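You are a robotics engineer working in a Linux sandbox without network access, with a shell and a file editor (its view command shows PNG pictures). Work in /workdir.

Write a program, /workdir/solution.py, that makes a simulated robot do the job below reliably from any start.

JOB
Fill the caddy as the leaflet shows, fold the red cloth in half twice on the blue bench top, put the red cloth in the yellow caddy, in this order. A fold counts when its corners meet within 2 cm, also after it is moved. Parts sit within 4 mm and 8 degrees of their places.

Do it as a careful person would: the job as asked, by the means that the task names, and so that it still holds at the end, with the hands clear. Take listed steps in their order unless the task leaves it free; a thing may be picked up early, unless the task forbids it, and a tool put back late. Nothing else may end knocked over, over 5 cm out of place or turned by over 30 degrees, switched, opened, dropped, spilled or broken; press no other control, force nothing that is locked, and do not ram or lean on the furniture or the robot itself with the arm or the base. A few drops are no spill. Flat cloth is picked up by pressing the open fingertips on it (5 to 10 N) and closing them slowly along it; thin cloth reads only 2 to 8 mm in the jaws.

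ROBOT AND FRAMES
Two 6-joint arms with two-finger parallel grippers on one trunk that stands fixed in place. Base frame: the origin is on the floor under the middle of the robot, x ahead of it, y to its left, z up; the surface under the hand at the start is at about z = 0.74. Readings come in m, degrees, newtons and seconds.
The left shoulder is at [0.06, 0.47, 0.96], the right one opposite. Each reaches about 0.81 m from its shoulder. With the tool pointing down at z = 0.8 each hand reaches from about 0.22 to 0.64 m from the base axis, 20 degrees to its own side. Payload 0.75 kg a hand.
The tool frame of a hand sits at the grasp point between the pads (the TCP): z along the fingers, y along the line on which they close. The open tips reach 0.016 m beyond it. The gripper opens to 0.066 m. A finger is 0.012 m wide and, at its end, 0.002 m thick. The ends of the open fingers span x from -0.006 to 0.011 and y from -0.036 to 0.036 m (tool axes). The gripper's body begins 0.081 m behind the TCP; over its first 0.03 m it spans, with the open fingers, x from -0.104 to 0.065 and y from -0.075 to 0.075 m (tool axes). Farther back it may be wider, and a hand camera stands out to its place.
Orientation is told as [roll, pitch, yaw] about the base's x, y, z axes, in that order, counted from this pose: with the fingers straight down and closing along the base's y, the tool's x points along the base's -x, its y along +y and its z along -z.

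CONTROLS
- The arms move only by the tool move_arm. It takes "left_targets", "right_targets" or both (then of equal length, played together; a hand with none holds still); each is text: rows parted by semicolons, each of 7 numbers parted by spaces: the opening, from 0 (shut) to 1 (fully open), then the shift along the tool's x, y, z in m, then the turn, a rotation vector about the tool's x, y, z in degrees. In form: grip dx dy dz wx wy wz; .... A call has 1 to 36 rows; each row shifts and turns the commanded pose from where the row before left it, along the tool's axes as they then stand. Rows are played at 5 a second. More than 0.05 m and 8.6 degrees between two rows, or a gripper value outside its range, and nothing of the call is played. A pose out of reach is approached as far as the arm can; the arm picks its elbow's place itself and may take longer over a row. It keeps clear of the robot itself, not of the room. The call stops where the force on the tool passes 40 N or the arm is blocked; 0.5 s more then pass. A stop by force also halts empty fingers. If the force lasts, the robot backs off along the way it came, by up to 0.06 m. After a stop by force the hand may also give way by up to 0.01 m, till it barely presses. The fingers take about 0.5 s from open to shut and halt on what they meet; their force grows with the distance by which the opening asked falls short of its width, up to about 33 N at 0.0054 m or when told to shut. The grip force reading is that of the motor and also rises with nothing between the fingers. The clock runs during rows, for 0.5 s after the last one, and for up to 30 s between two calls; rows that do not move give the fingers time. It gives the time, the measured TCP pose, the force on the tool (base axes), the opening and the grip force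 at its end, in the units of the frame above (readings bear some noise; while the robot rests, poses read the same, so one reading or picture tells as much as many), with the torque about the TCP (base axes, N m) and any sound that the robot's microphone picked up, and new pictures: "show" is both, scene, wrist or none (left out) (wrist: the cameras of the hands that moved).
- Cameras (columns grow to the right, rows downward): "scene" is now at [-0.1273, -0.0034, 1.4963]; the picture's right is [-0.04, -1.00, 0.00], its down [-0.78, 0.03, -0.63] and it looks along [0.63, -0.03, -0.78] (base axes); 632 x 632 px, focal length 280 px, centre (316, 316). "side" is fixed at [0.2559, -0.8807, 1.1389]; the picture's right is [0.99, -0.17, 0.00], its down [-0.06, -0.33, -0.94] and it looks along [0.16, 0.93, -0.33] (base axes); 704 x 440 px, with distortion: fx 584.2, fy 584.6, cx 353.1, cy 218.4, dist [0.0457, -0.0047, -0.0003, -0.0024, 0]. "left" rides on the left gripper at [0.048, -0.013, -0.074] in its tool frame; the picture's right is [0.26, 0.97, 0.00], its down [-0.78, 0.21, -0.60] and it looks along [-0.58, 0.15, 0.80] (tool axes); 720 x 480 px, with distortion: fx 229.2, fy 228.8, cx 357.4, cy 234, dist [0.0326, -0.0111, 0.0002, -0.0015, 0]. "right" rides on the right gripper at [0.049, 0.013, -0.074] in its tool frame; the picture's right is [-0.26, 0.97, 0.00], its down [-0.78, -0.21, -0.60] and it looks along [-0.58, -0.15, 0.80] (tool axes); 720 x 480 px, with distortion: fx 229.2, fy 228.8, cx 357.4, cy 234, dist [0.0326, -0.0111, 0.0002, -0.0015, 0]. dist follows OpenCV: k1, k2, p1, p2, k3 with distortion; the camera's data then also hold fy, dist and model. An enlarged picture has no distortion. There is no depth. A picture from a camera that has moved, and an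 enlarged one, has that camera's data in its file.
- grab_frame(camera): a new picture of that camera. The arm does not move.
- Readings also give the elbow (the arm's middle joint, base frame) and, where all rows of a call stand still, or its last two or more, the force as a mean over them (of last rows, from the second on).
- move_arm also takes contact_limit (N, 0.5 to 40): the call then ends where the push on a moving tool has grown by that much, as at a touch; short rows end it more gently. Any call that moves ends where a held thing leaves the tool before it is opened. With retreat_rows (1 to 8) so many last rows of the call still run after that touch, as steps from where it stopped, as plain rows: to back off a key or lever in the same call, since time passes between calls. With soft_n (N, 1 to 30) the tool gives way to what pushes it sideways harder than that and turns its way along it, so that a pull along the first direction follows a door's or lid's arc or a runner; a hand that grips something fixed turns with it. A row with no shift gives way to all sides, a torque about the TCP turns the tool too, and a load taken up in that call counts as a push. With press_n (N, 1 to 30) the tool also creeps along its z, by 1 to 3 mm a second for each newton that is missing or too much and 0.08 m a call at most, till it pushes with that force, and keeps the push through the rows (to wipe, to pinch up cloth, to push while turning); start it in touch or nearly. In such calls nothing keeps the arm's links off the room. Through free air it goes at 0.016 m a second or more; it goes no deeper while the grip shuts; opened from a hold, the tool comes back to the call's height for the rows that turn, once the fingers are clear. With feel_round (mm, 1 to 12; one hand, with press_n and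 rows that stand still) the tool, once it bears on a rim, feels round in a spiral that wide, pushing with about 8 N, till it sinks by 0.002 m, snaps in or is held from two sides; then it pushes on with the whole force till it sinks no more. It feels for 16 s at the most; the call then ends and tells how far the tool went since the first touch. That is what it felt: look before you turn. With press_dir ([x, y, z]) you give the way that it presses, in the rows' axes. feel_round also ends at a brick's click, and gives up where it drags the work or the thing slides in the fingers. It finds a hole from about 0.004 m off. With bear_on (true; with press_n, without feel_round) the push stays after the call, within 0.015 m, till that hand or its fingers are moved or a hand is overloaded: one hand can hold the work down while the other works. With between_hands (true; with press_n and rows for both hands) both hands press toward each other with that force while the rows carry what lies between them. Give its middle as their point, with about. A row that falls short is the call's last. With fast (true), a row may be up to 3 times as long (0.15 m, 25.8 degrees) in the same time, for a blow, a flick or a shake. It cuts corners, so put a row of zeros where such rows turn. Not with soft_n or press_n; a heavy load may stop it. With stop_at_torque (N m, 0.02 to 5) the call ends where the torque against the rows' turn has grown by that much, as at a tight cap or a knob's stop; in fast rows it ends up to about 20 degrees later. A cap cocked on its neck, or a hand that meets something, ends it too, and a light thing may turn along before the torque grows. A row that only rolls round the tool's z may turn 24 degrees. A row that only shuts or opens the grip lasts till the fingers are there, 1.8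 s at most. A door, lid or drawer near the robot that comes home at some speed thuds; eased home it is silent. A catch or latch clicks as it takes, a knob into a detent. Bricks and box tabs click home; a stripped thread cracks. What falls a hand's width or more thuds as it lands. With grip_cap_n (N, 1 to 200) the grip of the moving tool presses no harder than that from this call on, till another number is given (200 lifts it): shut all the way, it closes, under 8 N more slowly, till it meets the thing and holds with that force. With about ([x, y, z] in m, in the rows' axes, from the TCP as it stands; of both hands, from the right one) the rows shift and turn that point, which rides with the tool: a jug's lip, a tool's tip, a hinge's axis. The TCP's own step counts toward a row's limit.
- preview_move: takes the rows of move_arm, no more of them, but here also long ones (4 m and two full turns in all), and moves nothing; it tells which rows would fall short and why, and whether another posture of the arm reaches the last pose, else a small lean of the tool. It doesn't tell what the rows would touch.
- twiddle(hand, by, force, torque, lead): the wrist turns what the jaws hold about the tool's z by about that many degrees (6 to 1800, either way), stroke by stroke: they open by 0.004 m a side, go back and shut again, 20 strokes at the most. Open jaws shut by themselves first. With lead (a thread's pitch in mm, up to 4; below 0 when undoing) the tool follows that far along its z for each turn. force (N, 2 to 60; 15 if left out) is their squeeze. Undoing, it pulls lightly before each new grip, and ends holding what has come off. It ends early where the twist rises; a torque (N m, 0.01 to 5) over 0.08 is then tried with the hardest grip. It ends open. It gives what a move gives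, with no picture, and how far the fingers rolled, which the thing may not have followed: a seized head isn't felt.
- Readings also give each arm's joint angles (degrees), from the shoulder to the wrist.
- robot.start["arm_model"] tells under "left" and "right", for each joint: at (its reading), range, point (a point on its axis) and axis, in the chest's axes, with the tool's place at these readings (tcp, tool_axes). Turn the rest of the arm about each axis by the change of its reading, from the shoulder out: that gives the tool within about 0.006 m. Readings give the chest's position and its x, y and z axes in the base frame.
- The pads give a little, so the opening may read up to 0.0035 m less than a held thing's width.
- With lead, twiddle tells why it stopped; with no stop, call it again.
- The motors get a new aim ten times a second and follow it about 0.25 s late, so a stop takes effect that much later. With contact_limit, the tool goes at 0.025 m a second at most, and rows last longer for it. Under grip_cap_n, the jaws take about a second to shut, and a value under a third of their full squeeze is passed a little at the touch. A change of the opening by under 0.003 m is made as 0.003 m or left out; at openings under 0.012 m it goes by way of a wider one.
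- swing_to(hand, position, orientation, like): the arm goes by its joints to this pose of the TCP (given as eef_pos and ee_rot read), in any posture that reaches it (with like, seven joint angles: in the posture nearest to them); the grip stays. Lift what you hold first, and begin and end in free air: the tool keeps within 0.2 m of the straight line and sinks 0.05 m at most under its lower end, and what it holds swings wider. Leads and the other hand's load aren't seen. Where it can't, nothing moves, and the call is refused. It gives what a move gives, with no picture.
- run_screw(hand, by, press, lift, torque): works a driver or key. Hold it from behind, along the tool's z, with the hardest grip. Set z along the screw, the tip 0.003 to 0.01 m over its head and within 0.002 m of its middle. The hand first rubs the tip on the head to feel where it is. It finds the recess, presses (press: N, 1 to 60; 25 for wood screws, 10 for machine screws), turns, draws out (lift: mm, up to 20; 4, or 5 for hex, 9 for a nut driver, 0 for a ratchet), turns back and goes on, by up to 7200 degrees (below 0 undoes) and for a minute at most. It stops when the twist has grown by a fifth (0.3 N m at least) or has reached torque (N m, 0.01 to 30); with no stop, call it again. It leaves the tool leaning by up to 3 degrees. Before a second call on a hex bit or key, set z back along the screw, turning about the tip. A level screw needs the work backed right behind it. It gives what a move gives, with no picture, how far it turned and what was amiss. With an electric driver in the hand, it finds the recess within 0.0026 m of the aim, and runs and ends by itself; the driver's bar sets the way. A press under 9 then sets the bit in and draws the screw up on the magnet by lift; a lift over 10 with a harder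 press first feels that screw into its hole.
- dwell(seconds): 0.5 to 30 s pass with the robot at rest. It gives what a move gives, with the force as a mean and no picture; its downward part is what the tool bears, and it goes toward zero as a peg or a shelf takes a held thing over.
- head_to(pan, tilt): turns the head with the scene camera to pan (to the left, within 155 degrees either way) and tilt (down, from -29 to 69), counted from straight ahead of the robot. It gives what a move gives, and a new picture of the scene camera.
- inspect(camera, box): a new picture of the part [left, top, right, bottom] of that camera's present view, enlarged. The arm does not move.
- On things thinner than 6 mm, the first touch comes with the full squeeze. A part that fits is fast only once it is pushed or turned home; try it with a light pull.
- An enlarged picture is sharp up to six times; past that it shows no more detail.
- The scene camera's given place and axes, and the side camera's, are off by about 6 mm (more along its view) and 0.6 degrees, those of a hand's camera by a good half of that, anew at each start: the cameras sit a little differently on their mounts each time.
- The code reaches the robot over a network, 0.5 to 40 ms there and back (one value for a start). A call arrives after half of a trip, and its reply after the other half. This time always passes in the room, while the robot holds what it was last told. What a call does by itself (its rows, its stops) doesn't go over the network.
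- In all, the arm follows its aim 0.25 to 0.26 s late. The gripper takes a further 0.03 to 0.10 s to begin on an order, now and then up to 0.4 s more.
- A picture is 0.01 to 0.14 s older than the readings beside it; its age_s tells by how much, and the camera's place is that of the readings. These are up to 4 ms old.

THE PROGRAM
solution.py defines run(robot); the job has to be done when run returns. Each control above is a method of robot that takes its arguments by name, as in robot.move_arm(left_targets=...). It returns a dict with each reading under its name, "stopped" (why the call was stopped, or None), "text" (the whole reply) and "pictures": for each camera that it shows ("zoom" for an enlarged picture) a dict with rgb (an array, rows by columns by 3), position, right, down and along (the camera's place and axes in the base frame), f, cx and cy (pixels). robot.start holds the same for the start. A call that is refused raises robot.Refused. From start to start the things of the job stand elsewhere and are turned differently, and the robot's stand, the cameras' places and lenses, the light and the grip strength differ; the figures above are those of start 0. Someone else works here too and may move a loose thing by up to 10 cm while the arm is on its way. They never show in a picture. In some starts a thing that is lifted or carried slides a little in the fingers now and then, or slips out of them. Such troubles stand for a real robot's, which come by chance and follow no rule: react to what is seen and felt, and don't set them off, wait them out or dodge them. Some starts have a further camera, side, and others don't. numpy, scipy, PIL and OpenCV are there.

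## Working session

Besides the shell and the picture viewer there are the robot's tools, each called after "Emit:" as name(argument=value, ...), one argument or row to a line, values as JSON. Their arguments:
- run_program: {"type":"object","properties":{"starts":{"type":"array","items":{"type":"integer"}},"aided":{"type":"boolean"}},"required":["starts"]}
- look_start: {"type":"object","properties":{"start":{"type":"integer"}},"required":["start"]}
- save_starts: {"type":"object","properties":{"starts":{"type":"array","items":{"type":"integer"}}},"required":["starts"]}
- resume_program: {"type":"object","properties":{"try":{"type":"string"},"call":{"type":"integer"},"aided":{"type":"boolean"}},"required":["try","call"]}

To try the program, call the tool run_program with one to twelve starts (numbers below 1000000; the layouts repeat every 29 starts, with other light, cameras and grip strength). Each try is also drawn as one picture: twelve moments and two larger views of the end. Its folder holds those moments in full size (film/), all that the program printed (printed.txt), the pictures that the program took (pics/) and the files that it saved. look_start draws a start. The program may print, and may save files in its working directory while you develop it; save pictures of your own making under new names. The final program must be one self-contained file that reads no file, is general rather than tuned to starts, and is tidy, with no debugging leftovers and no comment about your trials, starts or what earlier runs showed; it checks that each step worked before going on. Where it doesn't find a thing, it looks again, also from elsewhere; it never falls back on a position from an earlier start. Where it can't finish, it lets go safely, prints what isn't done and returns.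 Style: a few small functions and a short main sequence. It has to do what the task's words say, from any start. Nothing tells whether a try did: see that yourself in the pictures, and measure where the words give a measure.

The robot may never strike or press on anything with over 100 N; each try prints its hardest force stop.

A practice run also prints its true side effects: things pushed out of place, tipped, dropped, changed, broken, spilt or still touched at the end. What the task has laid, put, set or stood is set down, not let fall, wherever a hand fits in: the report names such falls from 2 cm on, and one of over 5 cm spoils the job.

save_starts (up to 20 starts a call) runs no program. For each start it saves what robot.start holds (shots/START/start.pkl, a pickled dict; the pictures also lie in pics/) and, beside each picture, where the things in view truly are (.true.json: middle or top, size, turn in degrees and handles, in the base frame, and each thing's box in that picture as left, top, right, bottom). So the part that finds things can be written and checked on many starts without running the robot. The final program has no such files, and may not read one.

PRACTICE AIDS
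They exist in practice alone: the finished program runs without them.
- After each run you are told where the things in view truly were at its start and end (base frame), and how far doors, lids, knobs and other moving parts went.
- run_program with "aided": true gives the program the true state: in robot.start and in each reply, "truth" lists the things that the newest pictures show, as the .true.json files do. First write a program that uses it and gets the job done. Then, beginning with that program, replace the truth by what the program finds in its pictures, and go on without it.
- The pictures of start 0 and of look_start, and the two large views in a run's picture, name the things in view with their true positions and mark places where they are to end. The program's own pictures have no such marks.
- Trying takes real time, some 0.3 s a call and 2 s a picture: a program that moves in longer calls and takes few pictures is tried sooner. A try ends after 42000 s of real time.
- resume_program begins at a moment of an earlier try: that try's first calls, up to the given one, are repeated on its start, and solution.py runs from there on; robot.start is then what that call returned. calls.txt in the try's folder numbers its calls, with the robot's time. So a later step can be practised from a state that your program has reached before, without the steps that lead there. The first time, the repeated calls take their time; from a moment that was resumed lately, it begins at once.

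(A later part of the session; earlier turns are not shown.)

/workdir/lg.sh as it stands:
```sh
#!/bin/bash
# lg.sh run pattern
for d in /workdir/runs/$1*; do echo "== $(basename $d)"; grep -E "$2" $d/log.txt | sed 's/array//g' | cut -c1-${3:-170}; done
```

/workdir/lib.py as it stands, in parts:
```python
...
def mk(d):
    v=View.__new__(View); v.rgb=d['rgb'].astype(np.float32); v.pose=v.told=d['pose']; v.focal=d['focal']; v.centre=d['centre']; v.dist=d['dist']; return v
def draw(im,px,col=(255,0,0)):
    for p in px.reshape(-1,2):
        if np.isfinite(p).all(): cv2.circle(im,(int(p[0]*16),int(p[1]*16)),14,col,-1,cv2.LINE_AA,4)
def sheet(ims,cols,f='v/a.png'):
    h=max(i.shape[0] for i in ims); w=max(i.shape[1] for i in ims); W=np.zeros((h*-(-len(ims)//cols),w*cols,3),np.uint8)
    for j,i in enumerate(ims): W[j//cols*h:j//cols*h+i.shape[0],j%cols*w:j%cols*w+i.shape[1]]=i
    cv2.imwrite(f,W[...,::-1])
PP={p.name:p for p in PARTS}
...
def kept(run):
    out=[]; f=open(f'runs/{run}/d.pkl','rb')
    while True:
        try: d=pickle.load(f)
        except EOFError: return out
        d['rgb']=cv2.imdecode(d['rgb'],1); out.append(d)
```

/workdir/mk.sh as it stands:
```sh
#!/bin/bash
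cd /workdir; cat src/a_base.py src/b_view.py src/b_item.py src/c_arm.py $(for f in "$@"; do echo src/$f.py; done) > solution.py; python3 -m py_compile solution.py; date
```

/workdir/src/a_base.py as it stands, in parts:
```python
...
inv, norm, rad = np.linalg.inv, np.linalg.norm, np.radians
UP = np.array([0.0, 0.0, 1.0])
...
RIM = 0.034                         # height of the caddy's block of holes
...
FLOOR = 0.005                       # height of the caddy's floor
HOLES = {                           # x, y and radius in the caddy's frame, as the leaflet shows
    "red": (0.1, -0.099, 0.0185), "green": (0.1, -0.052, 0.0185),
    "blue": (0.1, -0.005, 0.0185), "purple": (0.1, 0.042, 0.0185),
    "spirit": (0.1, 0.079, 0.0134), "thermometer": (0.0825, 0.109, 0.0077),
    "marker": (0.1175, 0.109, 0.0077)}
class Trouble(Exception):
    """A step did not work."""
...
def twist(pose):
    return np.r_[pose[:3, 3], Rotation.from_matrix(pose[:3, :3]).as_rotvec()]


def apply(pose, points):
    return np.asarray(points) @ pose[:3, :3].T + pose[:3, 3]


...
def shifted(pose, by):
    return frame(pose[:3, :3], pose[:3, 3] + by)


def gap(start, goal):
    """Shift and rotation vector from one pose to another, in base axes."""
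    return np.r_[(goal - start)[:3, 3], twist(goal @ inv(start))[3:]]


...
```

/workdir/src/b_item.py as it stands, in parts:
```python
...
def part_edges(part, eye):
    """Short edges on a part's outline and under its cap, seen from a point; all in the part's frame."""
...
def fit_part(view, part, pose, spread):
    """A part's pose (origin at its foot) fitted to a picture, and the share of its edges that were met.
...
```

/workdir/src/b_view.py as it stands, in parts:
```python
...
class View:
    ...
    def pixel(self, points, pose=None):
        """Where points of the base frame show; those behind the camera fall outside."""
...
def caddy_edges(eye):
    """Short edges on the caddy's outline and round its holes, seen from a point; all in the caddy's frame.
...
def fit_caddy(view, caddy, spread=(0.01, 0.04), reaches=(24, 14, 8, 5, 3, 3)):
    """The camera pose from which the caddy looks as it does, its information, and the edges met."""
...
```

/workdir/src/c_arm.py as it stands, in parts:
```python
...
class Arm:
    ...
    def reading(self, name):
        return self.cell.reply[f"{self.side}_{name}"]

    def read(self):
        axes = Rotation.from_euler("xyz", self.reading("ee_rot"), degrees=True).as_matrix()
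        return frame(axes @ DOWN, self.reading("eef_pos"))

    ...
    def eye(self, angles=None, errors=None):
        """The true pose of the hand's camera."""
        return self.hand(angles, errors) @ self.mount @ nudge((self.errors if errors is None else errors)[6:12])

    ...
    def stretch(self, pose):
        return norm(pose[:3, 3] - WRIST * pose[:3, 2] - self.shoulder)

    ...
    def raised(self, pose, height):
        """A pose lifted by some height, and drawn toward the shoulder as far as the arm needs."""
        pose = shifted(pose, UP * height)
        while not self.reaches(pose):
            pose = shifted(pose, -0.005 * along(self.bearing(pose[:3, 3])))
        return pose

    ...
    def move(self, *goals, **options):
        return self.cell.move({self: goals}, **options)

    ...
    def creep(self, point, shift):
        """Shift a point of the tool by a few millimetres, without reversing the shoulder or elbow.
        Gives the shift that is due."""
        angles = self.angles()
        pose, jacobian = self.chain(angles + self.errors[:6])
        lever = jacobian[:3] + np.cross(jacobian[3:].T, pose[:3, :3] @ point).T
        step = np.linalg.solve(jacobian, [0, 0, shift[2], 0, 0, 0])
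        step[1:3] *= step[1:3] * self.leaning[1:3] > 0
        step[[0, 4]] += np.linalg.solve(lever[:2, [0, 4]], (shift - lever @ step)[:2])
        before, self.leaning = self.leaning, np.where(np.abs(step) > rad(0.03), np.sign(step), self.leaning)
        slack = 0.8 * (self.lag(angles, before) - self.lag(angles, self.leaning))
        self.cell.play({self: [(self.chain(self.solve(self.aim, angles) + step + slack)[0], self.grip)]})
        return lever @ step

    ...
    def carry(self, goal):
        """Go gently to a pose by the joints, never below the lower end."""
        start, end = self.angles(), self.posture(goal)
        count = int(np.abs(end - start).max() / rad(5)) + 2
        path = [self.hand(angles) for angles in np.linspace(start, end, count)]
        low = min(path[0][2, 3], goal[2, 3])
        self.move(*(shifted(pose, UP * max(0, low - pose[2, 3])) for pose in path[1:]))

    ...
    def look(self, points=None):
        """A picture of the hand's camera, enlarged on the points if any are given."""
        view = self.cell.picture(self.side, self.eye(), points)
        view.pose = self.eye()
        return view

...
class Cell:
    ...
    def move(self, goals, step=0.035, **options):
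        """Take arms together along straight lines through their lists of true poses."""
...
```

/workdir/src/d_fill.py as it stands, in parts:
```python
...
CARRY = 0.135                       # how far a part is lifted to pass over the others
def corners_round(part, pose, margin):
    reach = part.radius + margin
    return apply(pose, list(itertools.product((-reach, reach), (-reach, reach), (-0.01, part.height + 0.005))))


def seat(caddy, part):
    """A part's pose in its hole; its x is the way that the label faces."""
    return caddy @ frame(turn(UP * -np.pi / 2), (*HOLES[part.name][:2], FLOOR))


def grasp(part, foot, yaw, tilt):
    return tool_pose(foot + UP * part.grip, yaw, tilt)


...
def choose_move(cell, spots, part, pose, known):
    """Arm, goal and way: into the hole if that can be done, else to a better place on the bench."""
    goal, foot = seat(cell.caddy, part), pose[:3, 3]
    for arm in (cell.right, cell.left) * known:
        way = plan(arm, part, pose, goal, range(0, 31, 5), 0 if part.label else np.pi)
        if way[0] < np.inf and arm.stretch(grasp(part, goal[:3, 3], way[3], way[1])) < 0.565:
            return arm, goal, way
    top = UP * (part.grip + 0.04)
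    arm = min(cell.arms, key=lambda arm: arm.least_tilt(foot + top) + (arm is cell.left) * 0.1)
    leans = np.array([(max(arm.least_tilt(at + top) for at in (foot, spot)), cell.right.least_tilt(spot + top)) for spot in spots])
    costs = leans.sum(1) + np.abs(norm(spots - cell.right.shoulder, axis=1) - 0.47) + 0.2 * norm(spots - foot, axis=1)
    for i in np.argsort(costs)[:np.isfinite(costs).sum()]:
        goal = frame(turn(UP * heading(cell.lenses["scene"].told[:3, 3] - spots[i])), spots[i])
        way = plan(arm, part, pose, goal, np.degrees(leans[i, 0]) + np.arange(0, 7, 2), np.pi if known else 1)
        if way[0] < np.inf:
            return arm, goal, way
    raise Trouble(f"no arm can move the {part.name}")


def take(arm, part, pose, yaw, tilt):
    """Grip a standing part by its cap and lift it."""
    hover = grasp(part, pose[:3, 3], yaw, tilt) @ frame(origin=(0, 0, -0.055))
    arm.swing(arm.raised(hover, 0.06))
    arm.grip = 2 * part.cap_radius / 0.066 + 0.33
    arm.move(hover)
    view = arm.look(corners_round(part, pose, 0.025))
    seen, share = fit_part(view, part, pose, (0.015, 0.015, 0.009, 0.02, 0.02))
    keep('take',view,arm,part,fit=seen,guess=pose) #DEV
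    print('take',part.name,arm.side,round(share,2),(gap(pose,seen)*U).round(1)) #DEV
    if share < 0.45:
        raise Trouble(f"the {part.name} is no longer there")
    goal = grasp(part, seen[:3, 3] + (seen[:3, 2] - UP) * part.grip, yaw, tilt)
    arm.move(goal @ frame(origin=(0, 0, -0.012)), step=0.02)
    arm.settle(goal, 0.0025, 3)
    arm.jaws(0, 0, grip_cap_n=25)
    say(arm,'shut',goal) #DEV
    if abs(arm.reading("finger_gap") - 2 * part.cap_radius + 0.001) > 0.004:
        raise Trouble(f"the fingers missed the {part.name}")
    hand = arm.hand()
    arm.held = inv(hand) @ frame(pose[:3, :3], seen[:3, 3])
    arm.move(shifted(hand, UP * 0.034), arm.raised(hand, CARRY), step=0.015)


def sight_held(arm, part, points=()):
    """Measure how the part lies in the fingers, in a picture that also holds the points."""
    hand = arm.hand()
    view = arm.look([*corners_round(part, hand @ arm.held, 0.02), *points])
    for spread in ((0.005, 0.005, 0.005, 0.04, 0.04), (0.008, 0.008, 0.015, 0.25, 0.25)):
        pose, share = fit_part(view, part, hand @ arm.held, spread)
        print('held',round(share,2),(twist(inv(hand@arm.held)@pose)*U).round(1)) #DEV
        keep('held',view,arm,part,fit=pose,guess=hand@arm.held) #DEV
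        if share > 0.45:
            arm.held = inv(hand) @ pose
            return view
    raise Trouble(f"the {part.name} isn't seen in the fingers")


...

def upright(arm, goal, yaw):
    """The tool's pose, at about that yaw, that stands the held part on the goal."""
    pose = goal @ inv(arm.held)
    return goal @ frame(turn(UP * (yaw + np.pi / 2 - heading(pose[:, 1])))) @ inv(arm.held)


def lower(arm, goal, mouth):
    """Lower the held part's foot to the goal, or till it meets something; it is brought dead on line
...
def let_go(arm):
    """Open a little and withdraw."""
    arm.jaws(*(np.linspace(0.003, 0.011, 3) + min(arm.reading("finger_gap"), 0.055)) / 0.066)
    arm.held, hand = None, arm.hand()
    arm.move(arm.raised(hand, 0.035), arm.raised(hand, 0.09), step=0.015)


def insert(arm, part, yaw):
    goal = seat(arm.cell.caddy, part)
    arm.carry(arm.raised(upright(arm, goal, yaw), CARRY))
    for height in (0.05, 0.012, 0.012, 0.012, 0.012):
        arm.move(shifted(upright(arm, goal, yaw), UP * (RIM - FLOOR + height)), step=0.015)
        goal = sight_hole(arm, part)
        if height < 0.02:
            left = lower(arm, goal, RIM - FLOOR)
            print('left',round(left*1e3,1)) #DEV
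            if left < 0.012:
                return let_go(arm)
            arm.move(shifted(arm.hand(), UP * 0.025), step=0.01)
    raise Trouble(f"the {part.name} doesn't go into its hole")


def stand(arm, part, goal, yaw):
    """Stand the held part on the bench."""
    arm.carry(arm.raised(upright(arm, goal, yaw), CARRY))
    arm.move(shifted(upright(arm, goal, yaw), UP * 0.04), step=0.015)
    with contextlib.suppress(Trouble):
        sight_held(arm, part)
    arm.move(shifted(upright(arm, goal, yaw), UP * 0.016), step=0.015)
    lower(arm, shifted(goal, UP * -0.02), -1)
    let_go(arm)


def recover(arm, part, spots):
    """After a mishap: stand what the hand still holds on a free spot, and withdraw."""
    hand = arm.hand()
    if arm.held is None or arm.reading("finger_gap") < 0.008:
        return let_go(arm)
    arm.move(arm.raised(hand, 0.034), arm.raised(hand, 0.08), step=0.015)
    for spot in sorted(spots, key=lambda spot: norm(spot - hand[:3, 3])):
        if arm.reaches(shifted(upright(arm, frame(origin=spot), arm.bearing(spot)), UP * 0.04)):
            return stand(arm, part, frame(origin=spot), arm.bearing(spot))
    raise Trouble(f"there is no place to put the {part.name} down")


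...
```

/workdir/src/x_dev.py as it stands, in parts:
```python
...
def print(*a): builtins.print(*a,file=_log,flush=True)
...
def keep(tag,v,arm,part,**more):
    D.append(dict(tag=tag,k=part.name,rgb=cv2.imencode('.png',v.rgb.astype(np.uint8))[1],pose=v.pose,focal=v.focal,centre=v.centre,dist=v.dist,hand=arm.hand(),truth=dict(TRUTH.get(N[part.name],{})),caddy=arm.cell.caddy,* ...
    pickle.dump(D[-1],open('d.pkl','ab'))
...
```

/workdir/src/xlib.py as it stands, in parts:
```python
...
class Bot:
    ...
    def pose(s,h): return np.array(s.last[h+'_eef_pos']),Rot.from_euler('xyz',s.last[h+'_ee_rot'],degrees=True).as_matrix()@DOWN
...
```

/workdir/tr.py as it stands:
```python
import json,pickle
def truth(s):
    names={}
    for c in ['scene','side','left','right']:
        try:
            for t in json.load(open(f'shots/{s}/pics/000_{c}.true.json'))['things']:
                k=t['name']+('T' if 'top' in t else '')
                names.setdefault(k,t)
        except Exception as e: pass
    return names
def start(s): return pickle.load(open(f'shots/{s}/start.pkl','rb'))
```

Emit:
run_program(
  starts=[4,8,41,44,45,42],
  aided=true,
)

```text
start 4: the program ran to its end; ended at 596 s after 618 calls; force stops 0; side effects: none; picture: runs/019_start4/film.png
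truly, at the start (base frame, m): red capped bottle middle [0.252, -0.052, 0.782], turned -31.0 degrees; green capped bottle middle [0.256, 0.159, 0.782], turned 145.0 degrees; blue capped bottle middle [0.381, -0.259, 0.782], turned -142.0 degrees; purple capped bottle middle [0.441, 0.159, 0.782], turned 21.0 degrees; small spirit bottle middle [0.338, 0.136, 0.785], turned -162.0 degrees; thermometer case middle [0.622, 0.222, 0.807], turned -84.0 degrees; black labelling marker middle [0.617, 0.27, 0.807], turned -84.0 degrees; red cloth middle [0.404, 0.432, 0.741], its own corners [[0.226, 0.61, 0.741], [0.275, 0.23, 0.742], [0.573, 0.26, 0.741], [0.523, 0.638, 0.741]], 100% lying open; blue bench top top [0.56, 0.305, 0.74], turned -90.0 degrees; yellow caddy top [0.468, -0.044, 0.745], turned -177.0 degrees; yellow caddy middle [0.44, -0.045, 0.757], turned -177.0 degrees; pen stand middle [0.62, 0.246, 0.755], turned -84.0 degrees; leaflet middle [0.776, 0.413, 0.873], turned -86.0 degrees
truly, at the end (base frame, m): red capped bottle middle [0.335, 0.048, 0.787], turned -176.0 degrees; green capped bottle middle [0.337, 0.002, 0.787], turned -177.0 degrees; blue capped bottle middle [0.341, -0.045, 0.787], turned -177.0 degrees; purple capped bottle middle [0.342, -0.093, 0.787], turned -178.0 degrees; small spirit bottle middle [0.344, -0.13, 0.789], turned 178.0 degrees; thermometer case middle [0.363, -0.159, 0.807], turned -151.0 degrees; black labelling marker middle [0.328, -0.161, 0.808], turned -143.0 degrees; red cloth middle [0.404, 0.432, 0.741], its own corners [[0.226, 0.61, 0.741], [0.275, 0.23, 0.742], [0.573, 0.26, 0.741], [0.523, 0.638, 0.741]], 100% lying open; blue bench top top [0.56, 0.305, 0.74], turned -90.0 degrees; yellow caddy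 top [0.468, -0.044, 0.745], turned -177.0 degrees; blue cool pack middle [0.31, -0.705, 0.748], turned -6.0 degrees

start 8: the program ran to its end; ended at 452 s after 433 calls; force stops 0; side effects: none; picture: runs/019_start8/film.png
truly, at the start (base frame, m): red capped bottle middle [0.301, -0.214, 0.782], turned -134.0 degrees; green capped bottle middle [0.348, 0.022, 0.782], turned -23.0 degrees; blue capped bottle middle [0.331, -0.366, 0.782], turned 43.0 degrees; purple capped bottle middle [0.292, -0.295, 0.782], turned -166.0 degrees; small spirit bottle middle [0.321, -0.09, 0.785], turned 96.0 degrees; thermometer case middle [0.649, 0.074, 0.807], turned -92.0 degrees; black labelling marker middle [0.65, 0.122, 0.807], turned -92.0 degrees; red cloth middle [0.459, 0.298, 0.741], its own corners [[0.291, 0.485, 0.741], [0.32, 0.103, 0.742], [0.618, 0.117, 0.741], [0.589, 0.498, 0.741]], 100% lying open; blue bench top top [0.61, 0.155, 0.74], turned -90.0 degrees; yellow caddy top [0.575, -0.189, 0.745], turned -130.0 degrees; pen stand middle [0.65, 0.098, 0.755], turned -92.0 degrees; yellow caddy middle [0.557, -0.21, 0.757], turned -130.0 degrees
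truly, at the end (base frame, m): red capped bottle middle [0.416, -0.222, 0.787], turned -126.0 degrees; green capped bottle middle [0.453, -0.252, 0.787], turned -131.0 degrees; blue capped bottle middle [0.489, -0.283, 0.787], turned -130.0 degrees; purple capped bottle middle [0.525, -0.314, 0.787], turned -130.0 degrees; small spirit bottle middle [0.554, -0.337, 0.789], turned -133.0 degrees; thermometer case middle [0.586, -0.343, 0.807], turned -129.0 degrees; black labelling marker middle [0.564, -0.371, 0.808], turned -172.0 degrees; red cloth middle [0.459, 0.298, 0.741], its own corners [[0.291, 0.485, 0.741], [0.32, 0.103, 0.742], [0.618, 0.117, 0.741], [0.589, 0.498, 0.741]], 100% lying open; blue bench top top [0.61, 0.155, 0.74], turned -90.0 degrees; yellow caddy top [0.575, -0.189, 0.745], turned -130.0 degrees; blue cool pack middle [0.36, -0.855, 0.748], turned -6.0 degrees

start 41: the program ran to its end; ended at 358 s after 380 calls; force stops 0; side effects: none; picture: runs/019_start41/film.png
truly, at the start (base frame, m): red capped bottle middle [0.269, -0.446, 0.782], turned -63.0 degrees; green capped bottle middle [0.274, -0.356, 0.782], turned -107.0 degrees; blue capped bottle middle [0.263, -0.554, 0.782], turned -49.0 degrees; purple capped bottle middle [0.42, -0.227, 0.782], turned 9.0 degrees; small spirit bottle middle [0.35, -0.222, 0.785], turned 122.0 degrees; thermometer case middle [0.643, -0.229, 0.807], turned -94.0 degrees; black labelling marker middle [0.646, -0.182, 0.807], turned -94.0 degrees; red cloth middle [0.415, 0.072, 0.741], its own corners [[0.259, 0.269, 0.741], [0.263, -0.113, 0.742], [0.562, -0.119, 0.741], [0.558, 0.263, 0.741]], 100% lying open; blue bench top top [0.56, -0.095, 0.74],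 turned -90.0 degrees; yellow caddy top [0.467, -0.477, 0.745], turned 75.0 degrees; yellow caddy middle [0.474, -0.45, 0.757], turned 75.0 degrees; leaflet middle [0.682, 0.088, 0.873], turned -89.0 degrees; pen stand middle [0.645, -0.205, 0.755], turned -94.0 degrees
truly, at the end (base frame, m): red capped bottle middle [0.596, -0.38, 0.787], turned 75.0 degrees; green capped bottle middle [0.551, -0.366, 0.787], turned 74.0 degrees; blue capped bottle middle [0.505, -0.356, 0.787], turned 74.0 degrees; purple capped bottle middle [0.459, -0.343, 0.787], turned 76.0 degrees; small spirit bottle middle [0.423, -0.334, 0.789], turned 69.0 degrees; thermometer case middle [0.387, -0.344, 0.808], turned -112.0 degrees; black labelling marker middle [0.399, -0.308, 0.808], turned -91.0 degrees; red cloth middle [0.415, 0.072, 0.741], its own corners [[0.259, 0.269, 0.741], [0.263, -0.113, 0.742], [0.562, -0.119, 0.741], [0.558, 0.263, 0.741]], 100% lying open; blue bench top top [0.56, -0.095, 0.74], turned -90.0 degrees; yellow caddy top [0.467, -0.477, 0.745], turned 75.0 degrees; yellow caddy middle [0.474, -0.45, 0.757], turned 75.0 degrees

start 44: the program ran to its end; ended at 374 s after 347 calls; force stops 0; side effects: none; picture: runs/019_start44/film.png
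truly, at the start (base frame, m): red capped bottle middle [0.269, -0.39, 0.782], turned 78.0 degrees; green capped bottle middle [0.504, -0.156, 0.782], turned 27.0 degrees; blue capped bottle middle [0.258, -0.124, 0.782], turned -127.0 degrees; purple capped bottle middle [0.266, -0.27, 0.782], turned -100.0 degrees; small spirit bottle middle [0.333, -0.142, 0.785], turned -177.0 degrees; thermometer case middle [0.601, -0.099, 0.807], turned -97.0 degrees; black labelling marker middle [0.606, -0.051, 0.807], turned -97.0 degrees; red cloth middle [0.405, 0.165, 0.741], its own corners [[0.226, 0.342, 0.741], [0.277, -0.037, 0.742], [0.574, -0.007, 0.741], [0.524, 0.372, 0.741]], 100% lying open; blue bench top top [0.56, 0.005, 0.74], turned -90.0 degrees; yellow caddy top [0.47, -0.416, 0.745], turned 52.0 degrees; yellow caddy middle [0.487, -0.394, 0.757], turned 52.0 degrees; pen stand middle [0.603, -0.075, 0.755], turned -97.0 degrees
truly, at the end (base frame, m): red capped bottle middle [0.385, -0.208, 0.782], turned -44.0 degrees; green capped bottle middle [0.591, -0.348, 0.787], turned 53.0 degrees; blue capped bottle middle [0.554, -0.319, 0.787], turned 57.0 degrees; purple capped bottle middle [0.516, -0.291, 0.787], turned 50.0 degrees; small spirit bottle middle [0.333, -0.142, 0.785], turned -177.0 degrees; thermometer case middle [0.601, -0.099, 0.807], turned -97.0 degrees; black labelling marker middle [0.606, -0.051, 0.807], turned -97.0 degrees; red cloth middle [0.405, 0.165, 0.741], its own corners [[0.226, 0.342, 0.741], [0.277, -0.037, 0.742], [0.574, -0.007, 0.741], [0.524, 0.372, 0.741]], 100% lying open; blue bench top top [0.56, 0.005, 0.74], turned -90.0 degrees; yellow caddy top [0.47, -0.416, 0.745], turned 52.0 degrees

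start 45: the program ran to its end; ended at 338 s after 324 calls; force stops 0; side effects: none; picture: runs/019_start45/film.png
truly, at the start (base frame, m): red capped bottle middle [0.245, -0.377, 0.782], turned -179.0 degrees; green capped bottle middle [0.29, -0.186, 0.782], turned -55.0 degrees; blue capped bottle middle [0.268, -0.467, 0.782], turned 67.0 degrees; purple capped bottle middle [0.285, -0.256, 0.782], turned -70.0 degrees; small spirit bottle middle [0.296, -0.33, 0.785], turned 51.0 degrees; thermometer case middle [0.594, -0.124, 0.807], turned -88.0 degrees; black labelling marker middle [0.593, -0.076, 0.807], turned -88.0 degrees; red cloth middle [0.383, 0.118, 0.741], its own corners [[0.239, 0.324, 0.741], [0.221, -0.058, 0.742], [0.518, -0.081, 0.741], [0.537, 0.3, 0.741]], 100% lying open; blue bench top top [0.56, 0.005, 0.74], turned -90.0 degrees; yellow caddy top [0.521, -0.32, 0.745], turned -121.0 degrees; yellow caddy middle [0.507, -0.344, 0.757], turned -121.0 degrees; pen stand middle [0.593, -0.1, 0.755], turned -88.0 degrees
truly, at the end (base frame, m): red capped bottle middle [0.372, -0.38, 0.787], turned -120.0 degrees; green capped bottle middle [0.412, -0.403, 0.787], turned -121.0 degrees; blue capped bottle middle [0.452, -0.427, 0.787], turned -122.0 degrees; purple capped bottle middle [0.492, -0.452, 0.787], turned -118.0 degrees; small spirit bottle middle [0.524, -0.47, 0.789], turned -117.0 degrees; thermometer case middle [0.559, -0.47, 0.807], turned -160.0 degrees; black labelling marker middle [0.54, -0.5, 0.808], turned -129.0 degrees; red cloth middle [0.383, 0.118, 0.741], its own corners [[0.239, 0.324, 0.741], [0.221, -0.058, 0.742], [0.518, -0.081, 0.741], [0.537, 0.3, 0.741]], 100%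 lying open; blue bench top top [0.56, 0.005, 0.74], turned -90.0 degrees; yellow caddy top [0.521, -0.32, 0.745], turned -121.0 degrees

start 42: the program ran to its end; ended at 269 s after 255 calls; force stops 0; side effects: none; picture: runs/019_start42/film.png
truly, at the start (base frame, m): red capped bottle middle [0.283, -0.189, 0.782], turned -89.0 degrees; green capped bottle middle [0.312, -0.008, 0.782], turned -150.0 degrees; blue capped bottle middle [0.361, -0.354, 0.782], turned -113.0 degrees; purple capped bottle middle [0.32, -0.129, 0.782], turned 176.0 degrees; small spirit bottle middle [0.489, 0.019, 0.785], turned 104.0 degrees; thermometer case middle [0.65, 0.046, 0.807], turned -92.0 degrees; black labelling marker middle [0.651, 0.094, 0.807], turned -92.0 degrees; red cloth middle [0.447, 0.284, 0.741], its own corners [[0.285, 0.476, 0.741], [0.302, 0.094, 0.742], [0.6, 0.098, 0.741], [0.583, 0.479, 0.741]], 100% lying open; blue bench top top [0.61, 0.155, 0.74], turned -90.0 degrees; yellow caddy top [0.505, -0.122, 0.745], turned -90.0 degrees; pen stand middle [0.651, 0.07, 0.755], turned -92.0 degrees; yellow caddy middle [0.505, -0.15, 0.757], turned -90.0 degrees
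truly, at the end (base frame, m): red capped bottle middle [0.406, -0.251, 0.787], turned -90.0 degrees; green capped bottle middle [0.454, -0.25, 0.787], turned -90.0 degrees; blue capped bottle middle [0.5, -0.25, 0.787], turned -90.0 degrees; purple capped bottle middle [0.546, -0.25, 0.787], turned -92.0 degrees; small spirit bottle middle [0.494, 0.016, 0.785], turned 103.0 degrees; thermometer case middle [0.65, 0.046, 0.807], turned -92.0 degrees; black labelling marker middle [0.651, 0.094, 0.807], turned -92.0 degrees; red cloth middle [0.447, 0.284, 0.741], its own corners [[0.285, 0.476, 0.741], [0.302, 0.094, 0.742], [0.6, 0.098, 0.741], [0.583, 0.479, 0.741]], 100% lying open; blue bench top top [0.61, 0.155, 0.74], turned -90.0 degrees; yellow caddy top [0.505, -0.122, 0.745], turned -90.0 degrees; blue cool pack middle [0.36, -0.855, 0.748], turned -6.0 degrees
```

```bash
cd /workdir; ./lg.sh 019 'trying again|^left|Trouble' 60| tr '\n' ';' | cut -c1-2600; echo; for s in 44 42; do echo == $s; grep -v '^  low\|^over' runs/019_start$s/log.txt | sed 's/array//g'| tail -36 | grep -v '^  ' | cut -c1-150; done
```

```text
== 019_start4;left 26.1;left 29.1;left 0.3;left 0.6;left 0.2;left 0.8;left 29.1;left 28.1;left 33.6;left 28.5;the spirit doesn't go into its hole; trying again;left 28.0;left 0.7;left 1.6;left 3.1;== 019_start41;left 0.7;left -0.6;left 28.0;left 0.5;left 0.8;left -0.1;left 31.4;left 30.0;left 4.9;left 29.9;left 2.5;== 019_start42;left -0.1;left 0.0;left 1.2;left 1.2;the fingers missed the spirit; trying again;the fingers missed the spirit; trying again;the fingers missed the spirit; trying again;the fingers missed the spirit; trying again;the fingers missed the spirit; trying again;the fingers missed the spirit; trying again;the fingers missed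 the spirit; trying again;    raise Trouble(f"the {part.name} isn't in its hole");<run_path>.Trouble: the spirit isn't in its hole;== 019_start44;left 0.3;left -0.3;left 0.6;    raise Trouble(f"the {part.name} isn't in its hole");<run_path>.Trouble: the red isn't in its hole;== 019_start45;left 0.7;left 0.6;left -0.4;left 0.4;left 0.0;left 2.4;left 3.2;== 019_start8;left -0.2;left -0.0;left -0.8;left 25.6;left 0.2;the fingers missed the spirit; trying again;left -0.3;left 1.6;the marker is no longer there; trying again;left 2.0;

== 44
plan right [ 0.28 -0.12  0.74] [  0.  40. 417.]
take red right 0.99 [ 1.6  0.4 -0.8 -0.1 -0.   0. ]
shut r t 264.2 [ 0.381 -0.22   0.825] [ 0.5 -0.6 -1.3 -0.  -0.3 -0. ] F [0.1, 0.3, 7.2] gap 0.0252 22.2
held 0.84 [ 0.1 -0.4  0.3 -0.  -0.  -0. ]
cand red 0.86 0.97 True [ 0.277 -0.121  0.741]
loc red [ 0.277 -0.121  0.741] True (([-1.5, -1.8,  1.8]), 0, 0)
plan right [ 0.38 -0.22  0.74] [  0.  60. 394.]
take red right 0.97 [ 3.9  1.4 -2.2 -0.2 -0.  -0. ]
shut r t 294.0 [ 0.282 -0.121  0.824] [ 1.4 -1.5 -1.6 -0.3 -0.1 -0.3] F [0.2, 0.2, 7.0] gap 0.0255 23.0
held 0.9 [ 0.3 -0.3  0.5 -0.8  0.  -0. ]
cand red 0.85 0.99 True [ 0.379 -0.221  0.739]
loc red [ 0.379 -0.221  0.739] True (([ 0.3, -1.4, -0.8]), 1, 0)
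plan right [ 0.28 -0.12  0.74] [  0.  40. 416.]
take red right 0.94 [ 1.1  0.7  0.1 -0.1  0.   0. ]
shut r t 323.2 [ 0.379 -0.219  0.824] [-1.2  1.  -1.6  0.1  0.2  0.2] F [0.0, -0.2, 4.9] gap 0.0258 22.5
held 0.86 [ 0.  -0.8  1.1  1.4 -0.2  0. ]
cand red 0.79 0.98 True [ 0.276 -0.121  0.74 ]
loc red [ 0.276 -0.121  0.74 ] True (([-1.8, -1.8,  0.8]), 1, 0)
plan right [ 0.38 -0.22  0.74] [  0.  60. 402.]
take red right 0.95 [ 3.1  1.4 -1.1 -0.1  0.1  0. ]
shut r t 353.3 [ 0.279 -0.121  0.825] [-0.7 -0.9 -1.7 -0.1  0.3  0.2] F [1.9, 3.4, 6.4] gap 0.0258 22.2
held 0.89 [ 1.  -0.6  0.3  0.5 -0.4  0. ]
Traceback (most recent call last):
<run_path>.Trouble: the red isn't in its hole

== 42
plan left [ 0.3  -0.06  0.74] [ 18. 350. 211.]
take spirit left 0.78 [ 1.8  0.6  0.6  0.5 -0.6 -0. ]
shut l t 221.1 [0.502 0.018 0.829] [ 2.5 -2.5  0.3 -0.5 -0.3  0.4] F [-2.7, 3.8, 2.2] gap 0.0237 22.5
the fingers missed the spirit; trying again
cand spirit 0.82 0.8 True [0.5   0.019 0.739]
loc spirit [0.5   0.019 0.739] False (([ 0.8,  0.5, -1.1]), -12, 0)
plan left [ 0.3  -0.06  0.74] [ 20. 350. 211.]
take spirit left 0.75 [ 1.8  0.3  1.2  0.4 -0.6 -0. ]
shut l t 235.2 [0.503 0.016 0.83 ] [ 2.  -2.8  0.8 -0.4 -0.2  0.1] F [3.9, -5.9, 1.9] gap 0.0237 22.7
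the fingers missed the spirit; trying again
cand spirit 0.74 0.8 True [0.502 0.018 0.739]
loc spirit [0.502 0.018 0.739] False (([ 1.5,  1.3, -1.5]), -12, 0)
plan left [ 0.3  -0.06  0.74] [ 20. 350. 211.]
take spirit left 0.79 [ 2.2 -0.7 -0.6  0.  -0.8  0. ]
shut l t 249.3 [0.501 0.017 0.827] [-1.7 -0.6 -0.4  0.2  0.5  0.1] F [-5.6, 8.3, 2.5] gap 0.0237 22.8
the fingers missed the spirit; trying again
cand spirit 0.77 0.79 True [0.502 0.018 0.74 ]
loc spirit [0.502 0.018 0.74 ] False (([ 0.3,  1. , -0.9]), -12, 0)
plan left [ 0.3  -0.06  0.74] [ 20. 350. 211.]
take spirit left 0.76 [ 2.4 -0.3  0.9  0.1 -0.7  0. ]
shut l t 263.4 [0.503 0.016 0.83 ] [-0.  -1.8  0.6 -0.6 -0.1  0.2] F [-7.0, 8.7, 3.3] gap 0.0237 22.8
the fingers missed the spirit; trying again
Traceback (most recent call last):
<run_path>.Trouble: the spirit isn't in its hole
```

```bash
cd /workdir; grep -v '^over\|^cand\|^shut' runs/019_start4/log.txt | sed 's/array//g' | awk '/^plan/{p=$0} /^take spirit/{n++} n>=1 && c<75 {if(c==0)print p; print; c++}' | cut -c1-100
```

```text
plan right [ 0.35  -0.117  0.745] [30. 70. 54.]
take spirit right 0.76 [-0.7  0.7  1.3 -0.2  0.1  0. ]
held 0.75 [ 2.2  3.4  1.6  0.5 -0.7 -0. ]
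hole 160 [ 0.1 -0.8  0.2 -0.   0.1  0.1]
held 0.8 [ 2.  -3.1 -0.3 -2.  -1.2  0. ]
hole 157 [ 0.5 -1.   0.4 -0.1  0.2  0.1]
  low [-0.1  1.1 35.9] 0.002 0.0 [0.9, 1.8, 4.1]
  low [ 0.8 -0.6 33.5] 0.002 0.0 [0.5, -0.8, 3.6]
  low [-0.4  0.3 33.4] 0 0.0 [-1.9, -2.9, 4.0]
  low [ 0.2 -1.2 31.5] 0.002 0.1 [-2.7, -2.9, 2.9]
  low [-1.  -0.2 31. ] 0 0.0 [-0.9, -3.7, 3.7]
  low [-0.3  0.8 31.4] 0 0.2 [-0.1, -0.1, 4.2]
  low [-0.9 -0.1 30.9] 0 0.0 [-0.8, -0.5, 2.1]
  low [-0.5 -0.9 30.9] 0 0.0 [-2.3, -0.9, 2.2]
  low [ 1.5  1.4 31.9] 0 0.7 [3.3, 3.0, 3.3]
  low [-0.4 -1.2 30.4] 0 0.0 [-1.4, -2.8, 0.4]
  low [-1.1 -0.7 30.3] 0 0.0 [-1.8, -3.3, 3.2]
  low [-1.1 -0.6 30.3] 0 0.0 [-2.3, -3.2, 2.7]
  low [ 1.2  0.9 31.2] 0 0.6 [-0.1, 0.3, 2.8]
  low [-0.2 -0.8 30.4] 0 0.2 [-3.1, -2.7, 0.0]
  low [ 1.7  1.4 31.2] 0 0.7 [0.9, 0.1, 1.3]
  low [ 0.2  0.4 30.4] 0 0.5 [1.2, 0.6, 2.1]
  low [-0.3  0.2 29.8] 0.002 1.9 [-2.2, -4.2, 1.8]
  low [-0.3  0.1 29.3] 0.002 3.3 [-4.7, -3.0, 5.6]
  low [ 0.9  1.2 29.1] 0.002 4.7 [-2.9, -1.7, 7.9]
left 29.1
held 0.83 [-0.5  0.6  0.2  0.3  0.3 -0. ]
hole 165 [ 0.5 -0.7  0.2 -0.1  0.1  0. ]
  low [ 1.   2.1 42.9] 0.002 0.0 [-5.0, -5.8, 1.5]
  low [ 0.7  1.3 41.6] 0.002 1.0 [-4.1, -3.6, 0.8]
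  low [-1.  -1.4 38.7] 0.002 0.1 [-6.5, -6.6, 0.6]
  low [ 0.1  0.4 38. ] 0.002 0.5 [-4.8, -7.0, 1.6]
  low [ 0.9  0.7 36.6] 0.002 0.8 [-5.2, -4.1, 2.5]
  low [-0.5 -1.8 33.9] 0.002 0.0 [-6.3, -6.1, 2.6]
  low [-0.3  0.5 34.4] 0 0.1 [-4.0, -5.9, 2.4]
  low [ 1.1  1.8 34.2] 0.002 1.6 [-3.8, -2.5, 3.8]
  low [ 0.8  0.1 32.2] 0.002 1.7 [-4.2, -3.1, 2.0]
  low [-0.1 -0.3 31.1] 0 0.6 [-3.0, -4.6, 1.5]
  low [-1.  -0.6 28.7] 0.002 0.0 [-7.0, -7.7, 2.1]
  low [ 0.6  1.3 28.6] 0.002 1.4 [-4.4, -2.7, 3.5]
  low [ 1.3  1.  28.1] 0.002 2.8 [-5.2, -3.0, 2.8]
  low [ 1.2  0.9 28.1] 0.002 4.6 [-5.7, -4.7, 4.2]
left 28.1
held 0.8 [ 2.4 -2.2 -0.2 -1.5 -1.8  0. ]
hole 172 [ 0.3 -0.8  0.2 -0.1  0.1  0. ]
  low [-0.6  0.7 40.1] 0.002 0.0 [7.0, 8.6, -5.5]
  low [ 0.5  0.2 39.2] 0.002 0.0 [8.4, 8.8, -4.1]
  low [ 0.6  0.2 39.3] 0.002 0.6 [7.0, 8.3, -3.6]
  low [ 0.5 -0.  38.6] 0.002 0.3 [7.8, 9.8, -3.3]
  low [-0.7  0.  38.1] 0.002 0.1 [8.4, 9.5, -4.2]
  low [-0.8  0.  38.1] 0.002 0.3 [7.1, 9.3, -4.1]
  low [-0.4 -0.1 38.2] 0.002 0.6 [6.4, 9.8, -3.4]
  low [-0.4 -0.2 38.2] 0.002 0.7 [6.7, 8.5, -3.8]
  low [ 1.   0.7 38.7] 0.002 1.3 [7.3, 8.5, -2.8]
  low [ 0.7  0.4 38.2] 0.002 1.4 [7.5, 8.5, -3.2]
  low [ 0.2 -0.1 37.8] 0.002 1.3 [7.4, 8.6, -3.4]
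  low [-0.1 -0.5 37.4] 0.002 1.1 [7.2, 8.5, -4.1]
  low [-0.1 -0.6 37.4] 0.002 1.2 [7.2, 8.5, -3.7]
  low [-0.4  0.8 37.7] 0.002 1.5 [6.4, 8.6, -3.5]
  low [-0.   0.1 37.3] 0.002 1.3 [6.1, 8.0, -2.5]
  low [-0.1 -0.1 37.3] 0.002 1.5 [6.6, 8.1, -2.9]
  low [-0.2 -0.2 37.3] 0.002 1.6 [6.4, 8.2, -2.4]
  low [ 0.5  0.3 37.2] 0.002 1.5 [7.2, 9.1, -2.2]
  low [ 0.3  0.  37. ] 0.002 1.6 [6.4, 7.6, -2.7]
  low [-0.2 -0.8 36.2] 0.002 1.0 [7.4, 7.1, -2.8]
  low [-0.7 -0.5 36.2] 0.002 1.0 [6.2, 4.8, -4.6]
  low [ 0.9  1.2 36.6] 0.002 1.3 [7.5, 7.8, -2.6]
  low [-0.1 -0.1 35.4] 0.002 0.7 [5.9, 6.5, -4.7]
  low [ 0.3 -1.1 35.1] 0.002 0.5 [6.5, 5.7, -2.9]
  low [ 0.1  2.  36.1] 0.002 1.5 [6.8, 7.9, -2.3]
  low [ 0.2  0.6 35.6] 0.002 1.6 [6.7, 6.4, -3.0]
  low [ 0.9 -0.1 35.5] 0.002 1.8 [5.3, 7.4, -4.2]
  low [-0.6  0.4 35.2] 0.002 1.7 [6.7, 6.9, -3.4]
  low [-0.5 -0.5 34.4] 0.002 1.0 [6.2, 8.1, -2.8]
  low [-0.7 -0.6 34.3] 0.002 0.8 [5.8, 8.0, -2.4]
  low [-0.1 -1.3 34.4] 0.002 0.8 [3.4, 5.1, -2.2]
```

```bash
cd /workdir; cat > t13.py <<'EOF'
exec(open('lib.py').read())
ims=[]
for run,k,idx in (('019_start4','spirit',(-9,-8,-7,-3)),('019_start41','thermometer',(1,2))):
    ds=[d for d in kept(run) if d['k']==k and d['tag']=='held']; print(len(ds))
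    for i in idx:
        d=ds[i]; v=mk(d); eye,_,met=fit_caddy(v,d['caddy']); im=d['rgb'].copy()
        px=v.pixel(apply(d["caddy"],caddy_edges(apply(inv(d["caddy"]),v.pose[:3,3]))[0]).mean(0),eye); draw(im,px[met],(255,0,0)); draw(im,px[~met],(0,0,255))
        p=PP[k]; draw(im,v.pixel(apply(d['fit'],part_edges(p,apply(inv(d['fit']),v.pose[:3,3])).mean(0)))[::2],(0,255,0))
        P=inv(d['caddy'])@eye@inv(v.pose)@d['fit']; print(k,((P[:3,3]-[*HOLES[k][:2],RIM])*1e3).round(1),(P[:2,2]*57.3).round(1),d['truth'].get('centre'),d['truth'].get('tilt'))
        ims.append(im)
sheet(ims,2)
EOF
python3 t13.py
```

```text
9
spirit [ 3.7 -0.5 53.9] [-0.5  1. ] [0.341, -0.13, 0.871] 1
spirit [-3.  -2.3 11.2] [1.7 1. ] [0.345, -0.129, 0.829] 1
spirit [ 1.  -1.3 15.7] [-0. -0.] [0.342, -0.13, 0.834] 3
spirit [-2.3 -0.4 47.7] [-0.2 -0.2] [0.346, -0.129, 0.867] 1
4
thermometer [-2.7  4.7 12.5] [ 1.8 -3.7] [0.392, -0.342, 0.846] 0
thermometer [ 0.6 -3.2 10.4] [-0.7  2.8] [0.393, -0.342, 0.845] 4
```

View /workdir/v/a.png

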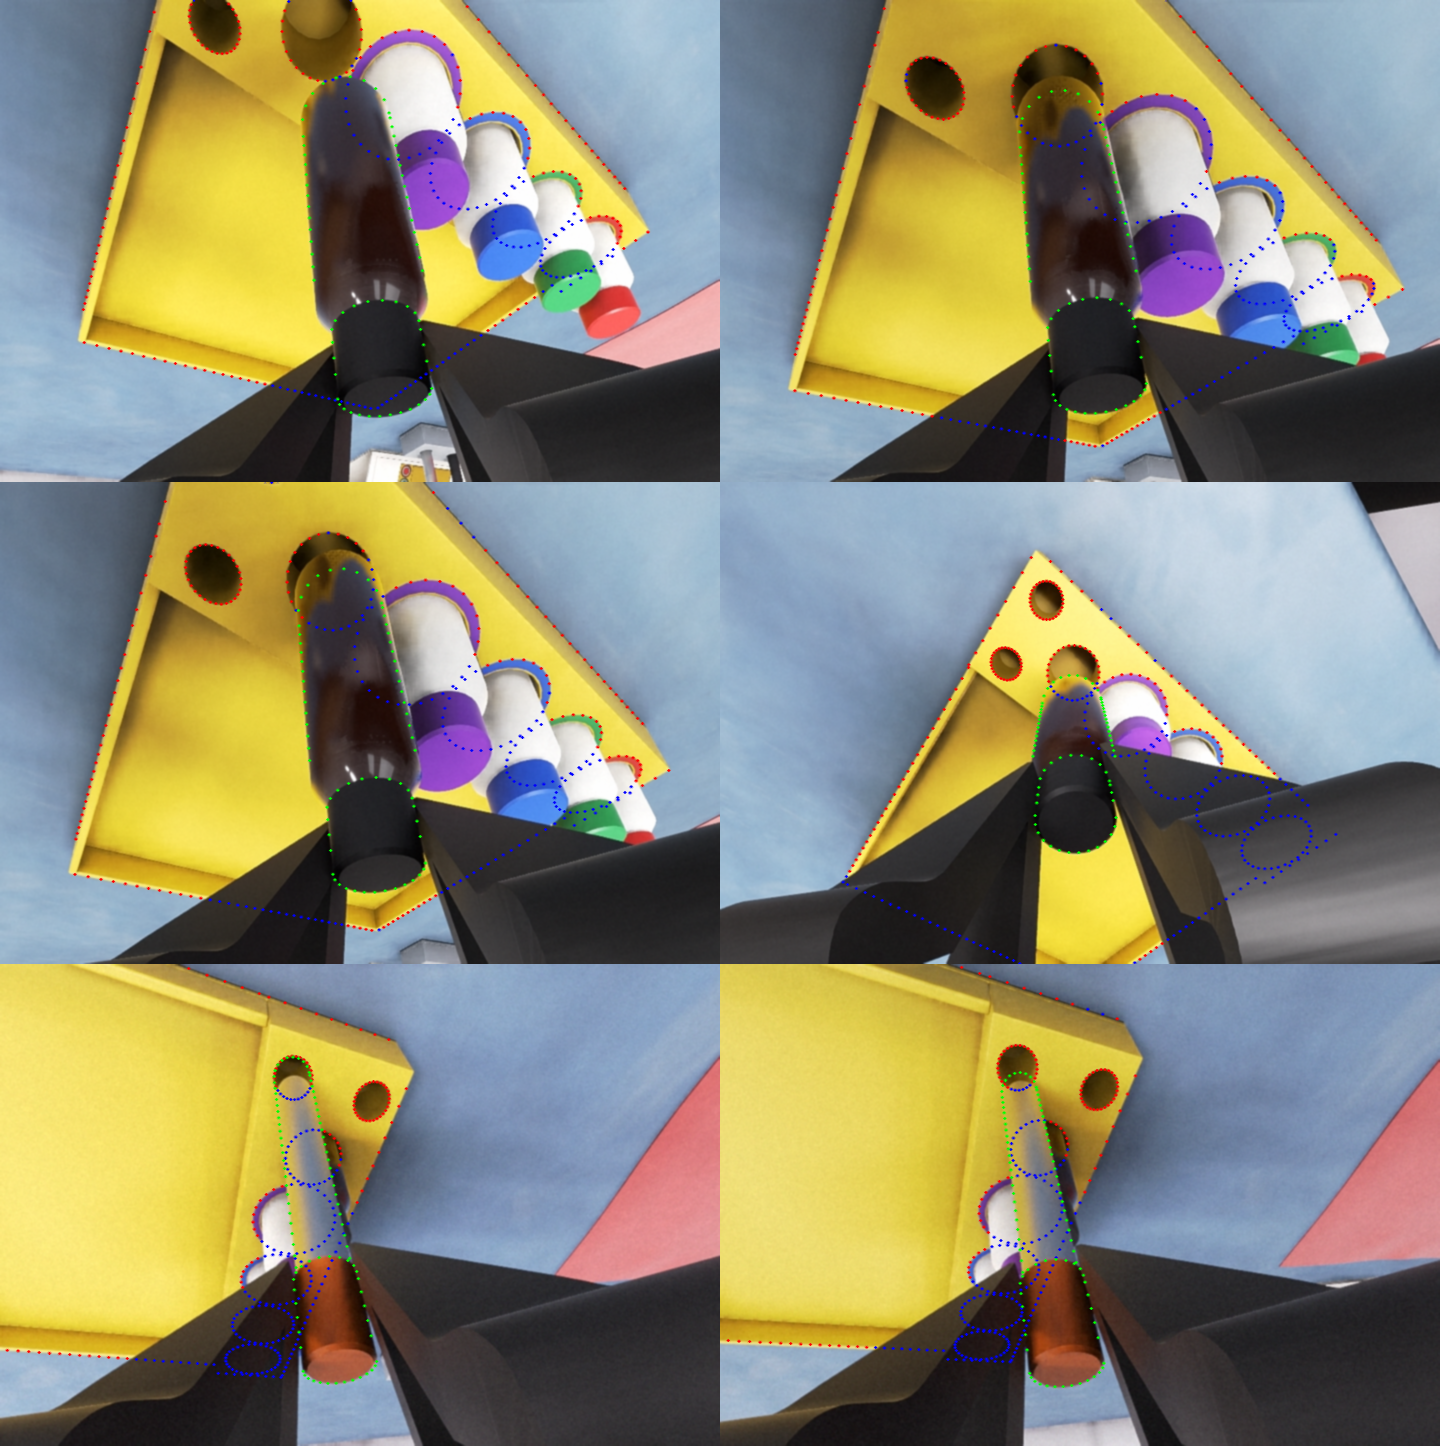

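```bash
cd /workdir; python3 - <<'EOF'
s=open('src/d_fill.py').read()
s=s.replace("if way[0] < np.inf and arm.stretch(grasp(part, goal[:3, 3], way[3], way[1])) < 0.565:","if way[0] < np.inf and (arm is cell.right or arm.stretch(grasp(part, goal[:3, 3], way[3], way[1])) < 0.56):")
s=s.replace('''    if abs(arm.reading("finger_gap") - 2 * part.cap_radius + 0.001) > 0.004:''','''    if not 2 * part.cap_radius - 0.005 < arm.reading("finger_gap") < 2 * part.radius + 0.004:''')
a=s.index('def sight_held'); b=s.index('def upright')
s=s[:a]+'''def sight_held(arm, part, sightings, points=()):
    """Measure how the part lies in the fingers, in a picture that also holds the points.
    Reflections and edges behind it can mislead, so the sighting nearest to the others counts."""
    hand = arm.hand()
    view = arm.look([*corners_round(part, hand @ arm.held, 0.02), *points])
    pose, share = fit_part(view, part, hand @ arm.held, (0.004, 0.004, 0.004, 0.03, 0.03))
    slid, more = fit_part(view, part, hand @ arm.held, (0.008, 0.008, 0.015, 0.25, 0.25))
    print('held',round(share,2),round(more,2),(twist(inv(hand@arm.held)@pose)*U).round(1),(twist(inv(hand@arm.held)@slid)*U).round(1),'foot',(apply(inv(hand),pose[:3,3])*1e3).round(1)) #DEV
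    keep('held',view,arm,part,fit=pose,guess=hand@arm.held) #DEV
    if max(share, more) < 0.45:
        raise Trouble(f"the {part.name} isn't seen in the fingers")
    if more > share + 0.12:
        sightings.clear()
        pose = slid
    sightings.insert(0, inv(hand) @ pose)
    arm.held = min(sightings, key=lambda held: sum(norm((held - other)[:3, 3]) for other in sightings))
    return view


def sight_hole(arm, part, sightings):
    """Look at the held part over the caddy. Gives its seat, as the arm would go to it."""
    caddy = arm.cell.caddy
    view = sight_held(arm, part, sightings, corners_round(part, seat(caddy, part), 0.04)[::2] + UP * RIM)
    eye, _, met = fit_caddy(view, caddy)
    print('hole',met.sum(),(gap(view.pose,eye)*U).round(1)) #DEV
    if met.sum() < 40:
        raise Trouble(f"the hole for the {part.name} isn't in sight")
    return seat(view.pose @ inv(eye) @ caddy, part)


'''+s[b:]
a=s.index('def insert'); b=s.index('def recover')
s=s[:a]+'''def insert(arm, part, yaw):
    """Put the held part into its hole."""
    goal, mouth = seat(arm.cell.caddy, part), RIM - FLOOR
    arm.carry(arm.raised(upright(arm, goal, yaw), CARRY))
    for attempt in range(4):
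        sightings = [arm.held]
        for height in (0.055, 0.035 - 0.004 * attempt, 0.012):
            arm.move(arm.raised(upright(arm, goal, yaw), mouth + height), step=0.015)
            goal = sight_hole(arm, part, sightings)
        left = lower(arm, goal, mouth)
        print('left',part.name,round(left*1e3,1)) #DEV
        if left < 0.012:
            return let_go(arm)
        arm.move(arm.raised(arm.hand(), 0.03), step=0.01)
    raise Trouble(f"the {part.name} doesn't go into its hole")


def stand(arm, part, goal, yaw):
    """Stand the held part on the bench."""
    arm.carry(arm.raised(upright(arm, goal, yaw), CARRY))
    sightings = [arm.held]
    for height in (0.05, 0.025):
        arm.move(arm.raised(upright(arm, goal, yaw), height), step=0.015)
        with contextlib.suppress(Trouble):
            sight_held(arm, part, sightings)
    arm.move(shifted(upright(arm, goal, yaw), UP * 0.014), step=0.015)
    lower(arm, shifted(goal, UP * -0.02), -1)
    let_go(arm)


'''+s[b:]
open('src/d_fill.py','w').write(s)
s=open('src/c_arm.py').read()
s=s.replace('''        step[1:3] *= step[1:3] * self.leaning[1:3] > 0
''','''        onward = np.where(np.isin(range(6), (1, 2)) & (step * self.leaning < 0), 0, step)
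        if abs(lever[2] @ onward) > 0.4 * abs(shift[2]):
            step = onward
''')
open('src/c_arm.py','w').write(s)
EOF
sed -n '/def creep/,/return lever/p' src/c_arm.py; ./mk.sh d_fill x_dev e11
```

```text
    def creep(self, point, shift):
        """Shift a point of the tool by a few millimetres, without reversing the shoulder or elbow.
        Gives the shift that is due."""
        angles = self.angles()
        pose, jacobian = self.chain(angles + self.errors[:6])
        lever = jacobian[:3] + np.cross(jacobian[3:].T, pose[:3, :3] @ point).T
        step = np.linalg.solve(jacobian, [0, 0, shift[2], 0, 0, 0])
        onward = np.where(np.isin(range(6), (1, 2)) & (step * self.leaning < 0), 0, step)
        if abs(lever[2] @ onward) > 0.4 * abs(shift[2]):
            step = onward
        step[[0, 4]] += np.linalg.solve(lever[:2, [0, 4]], (shift - lever @ step)[:2])
        before, self.leaning = self.leaning, np.where(np.abs(step) > rad(0.03), np.sign(step), self.leaning)
        slack = 0.8 * (self.lag(angles, before) - self.lag(angles, self.leaning))
        self.cell.play({self: [(self.chain(self.solve(self.aim, angles) + step + slack)[0], self.grip)]})
        return lever @ step
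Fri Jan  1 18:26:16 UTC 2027
```

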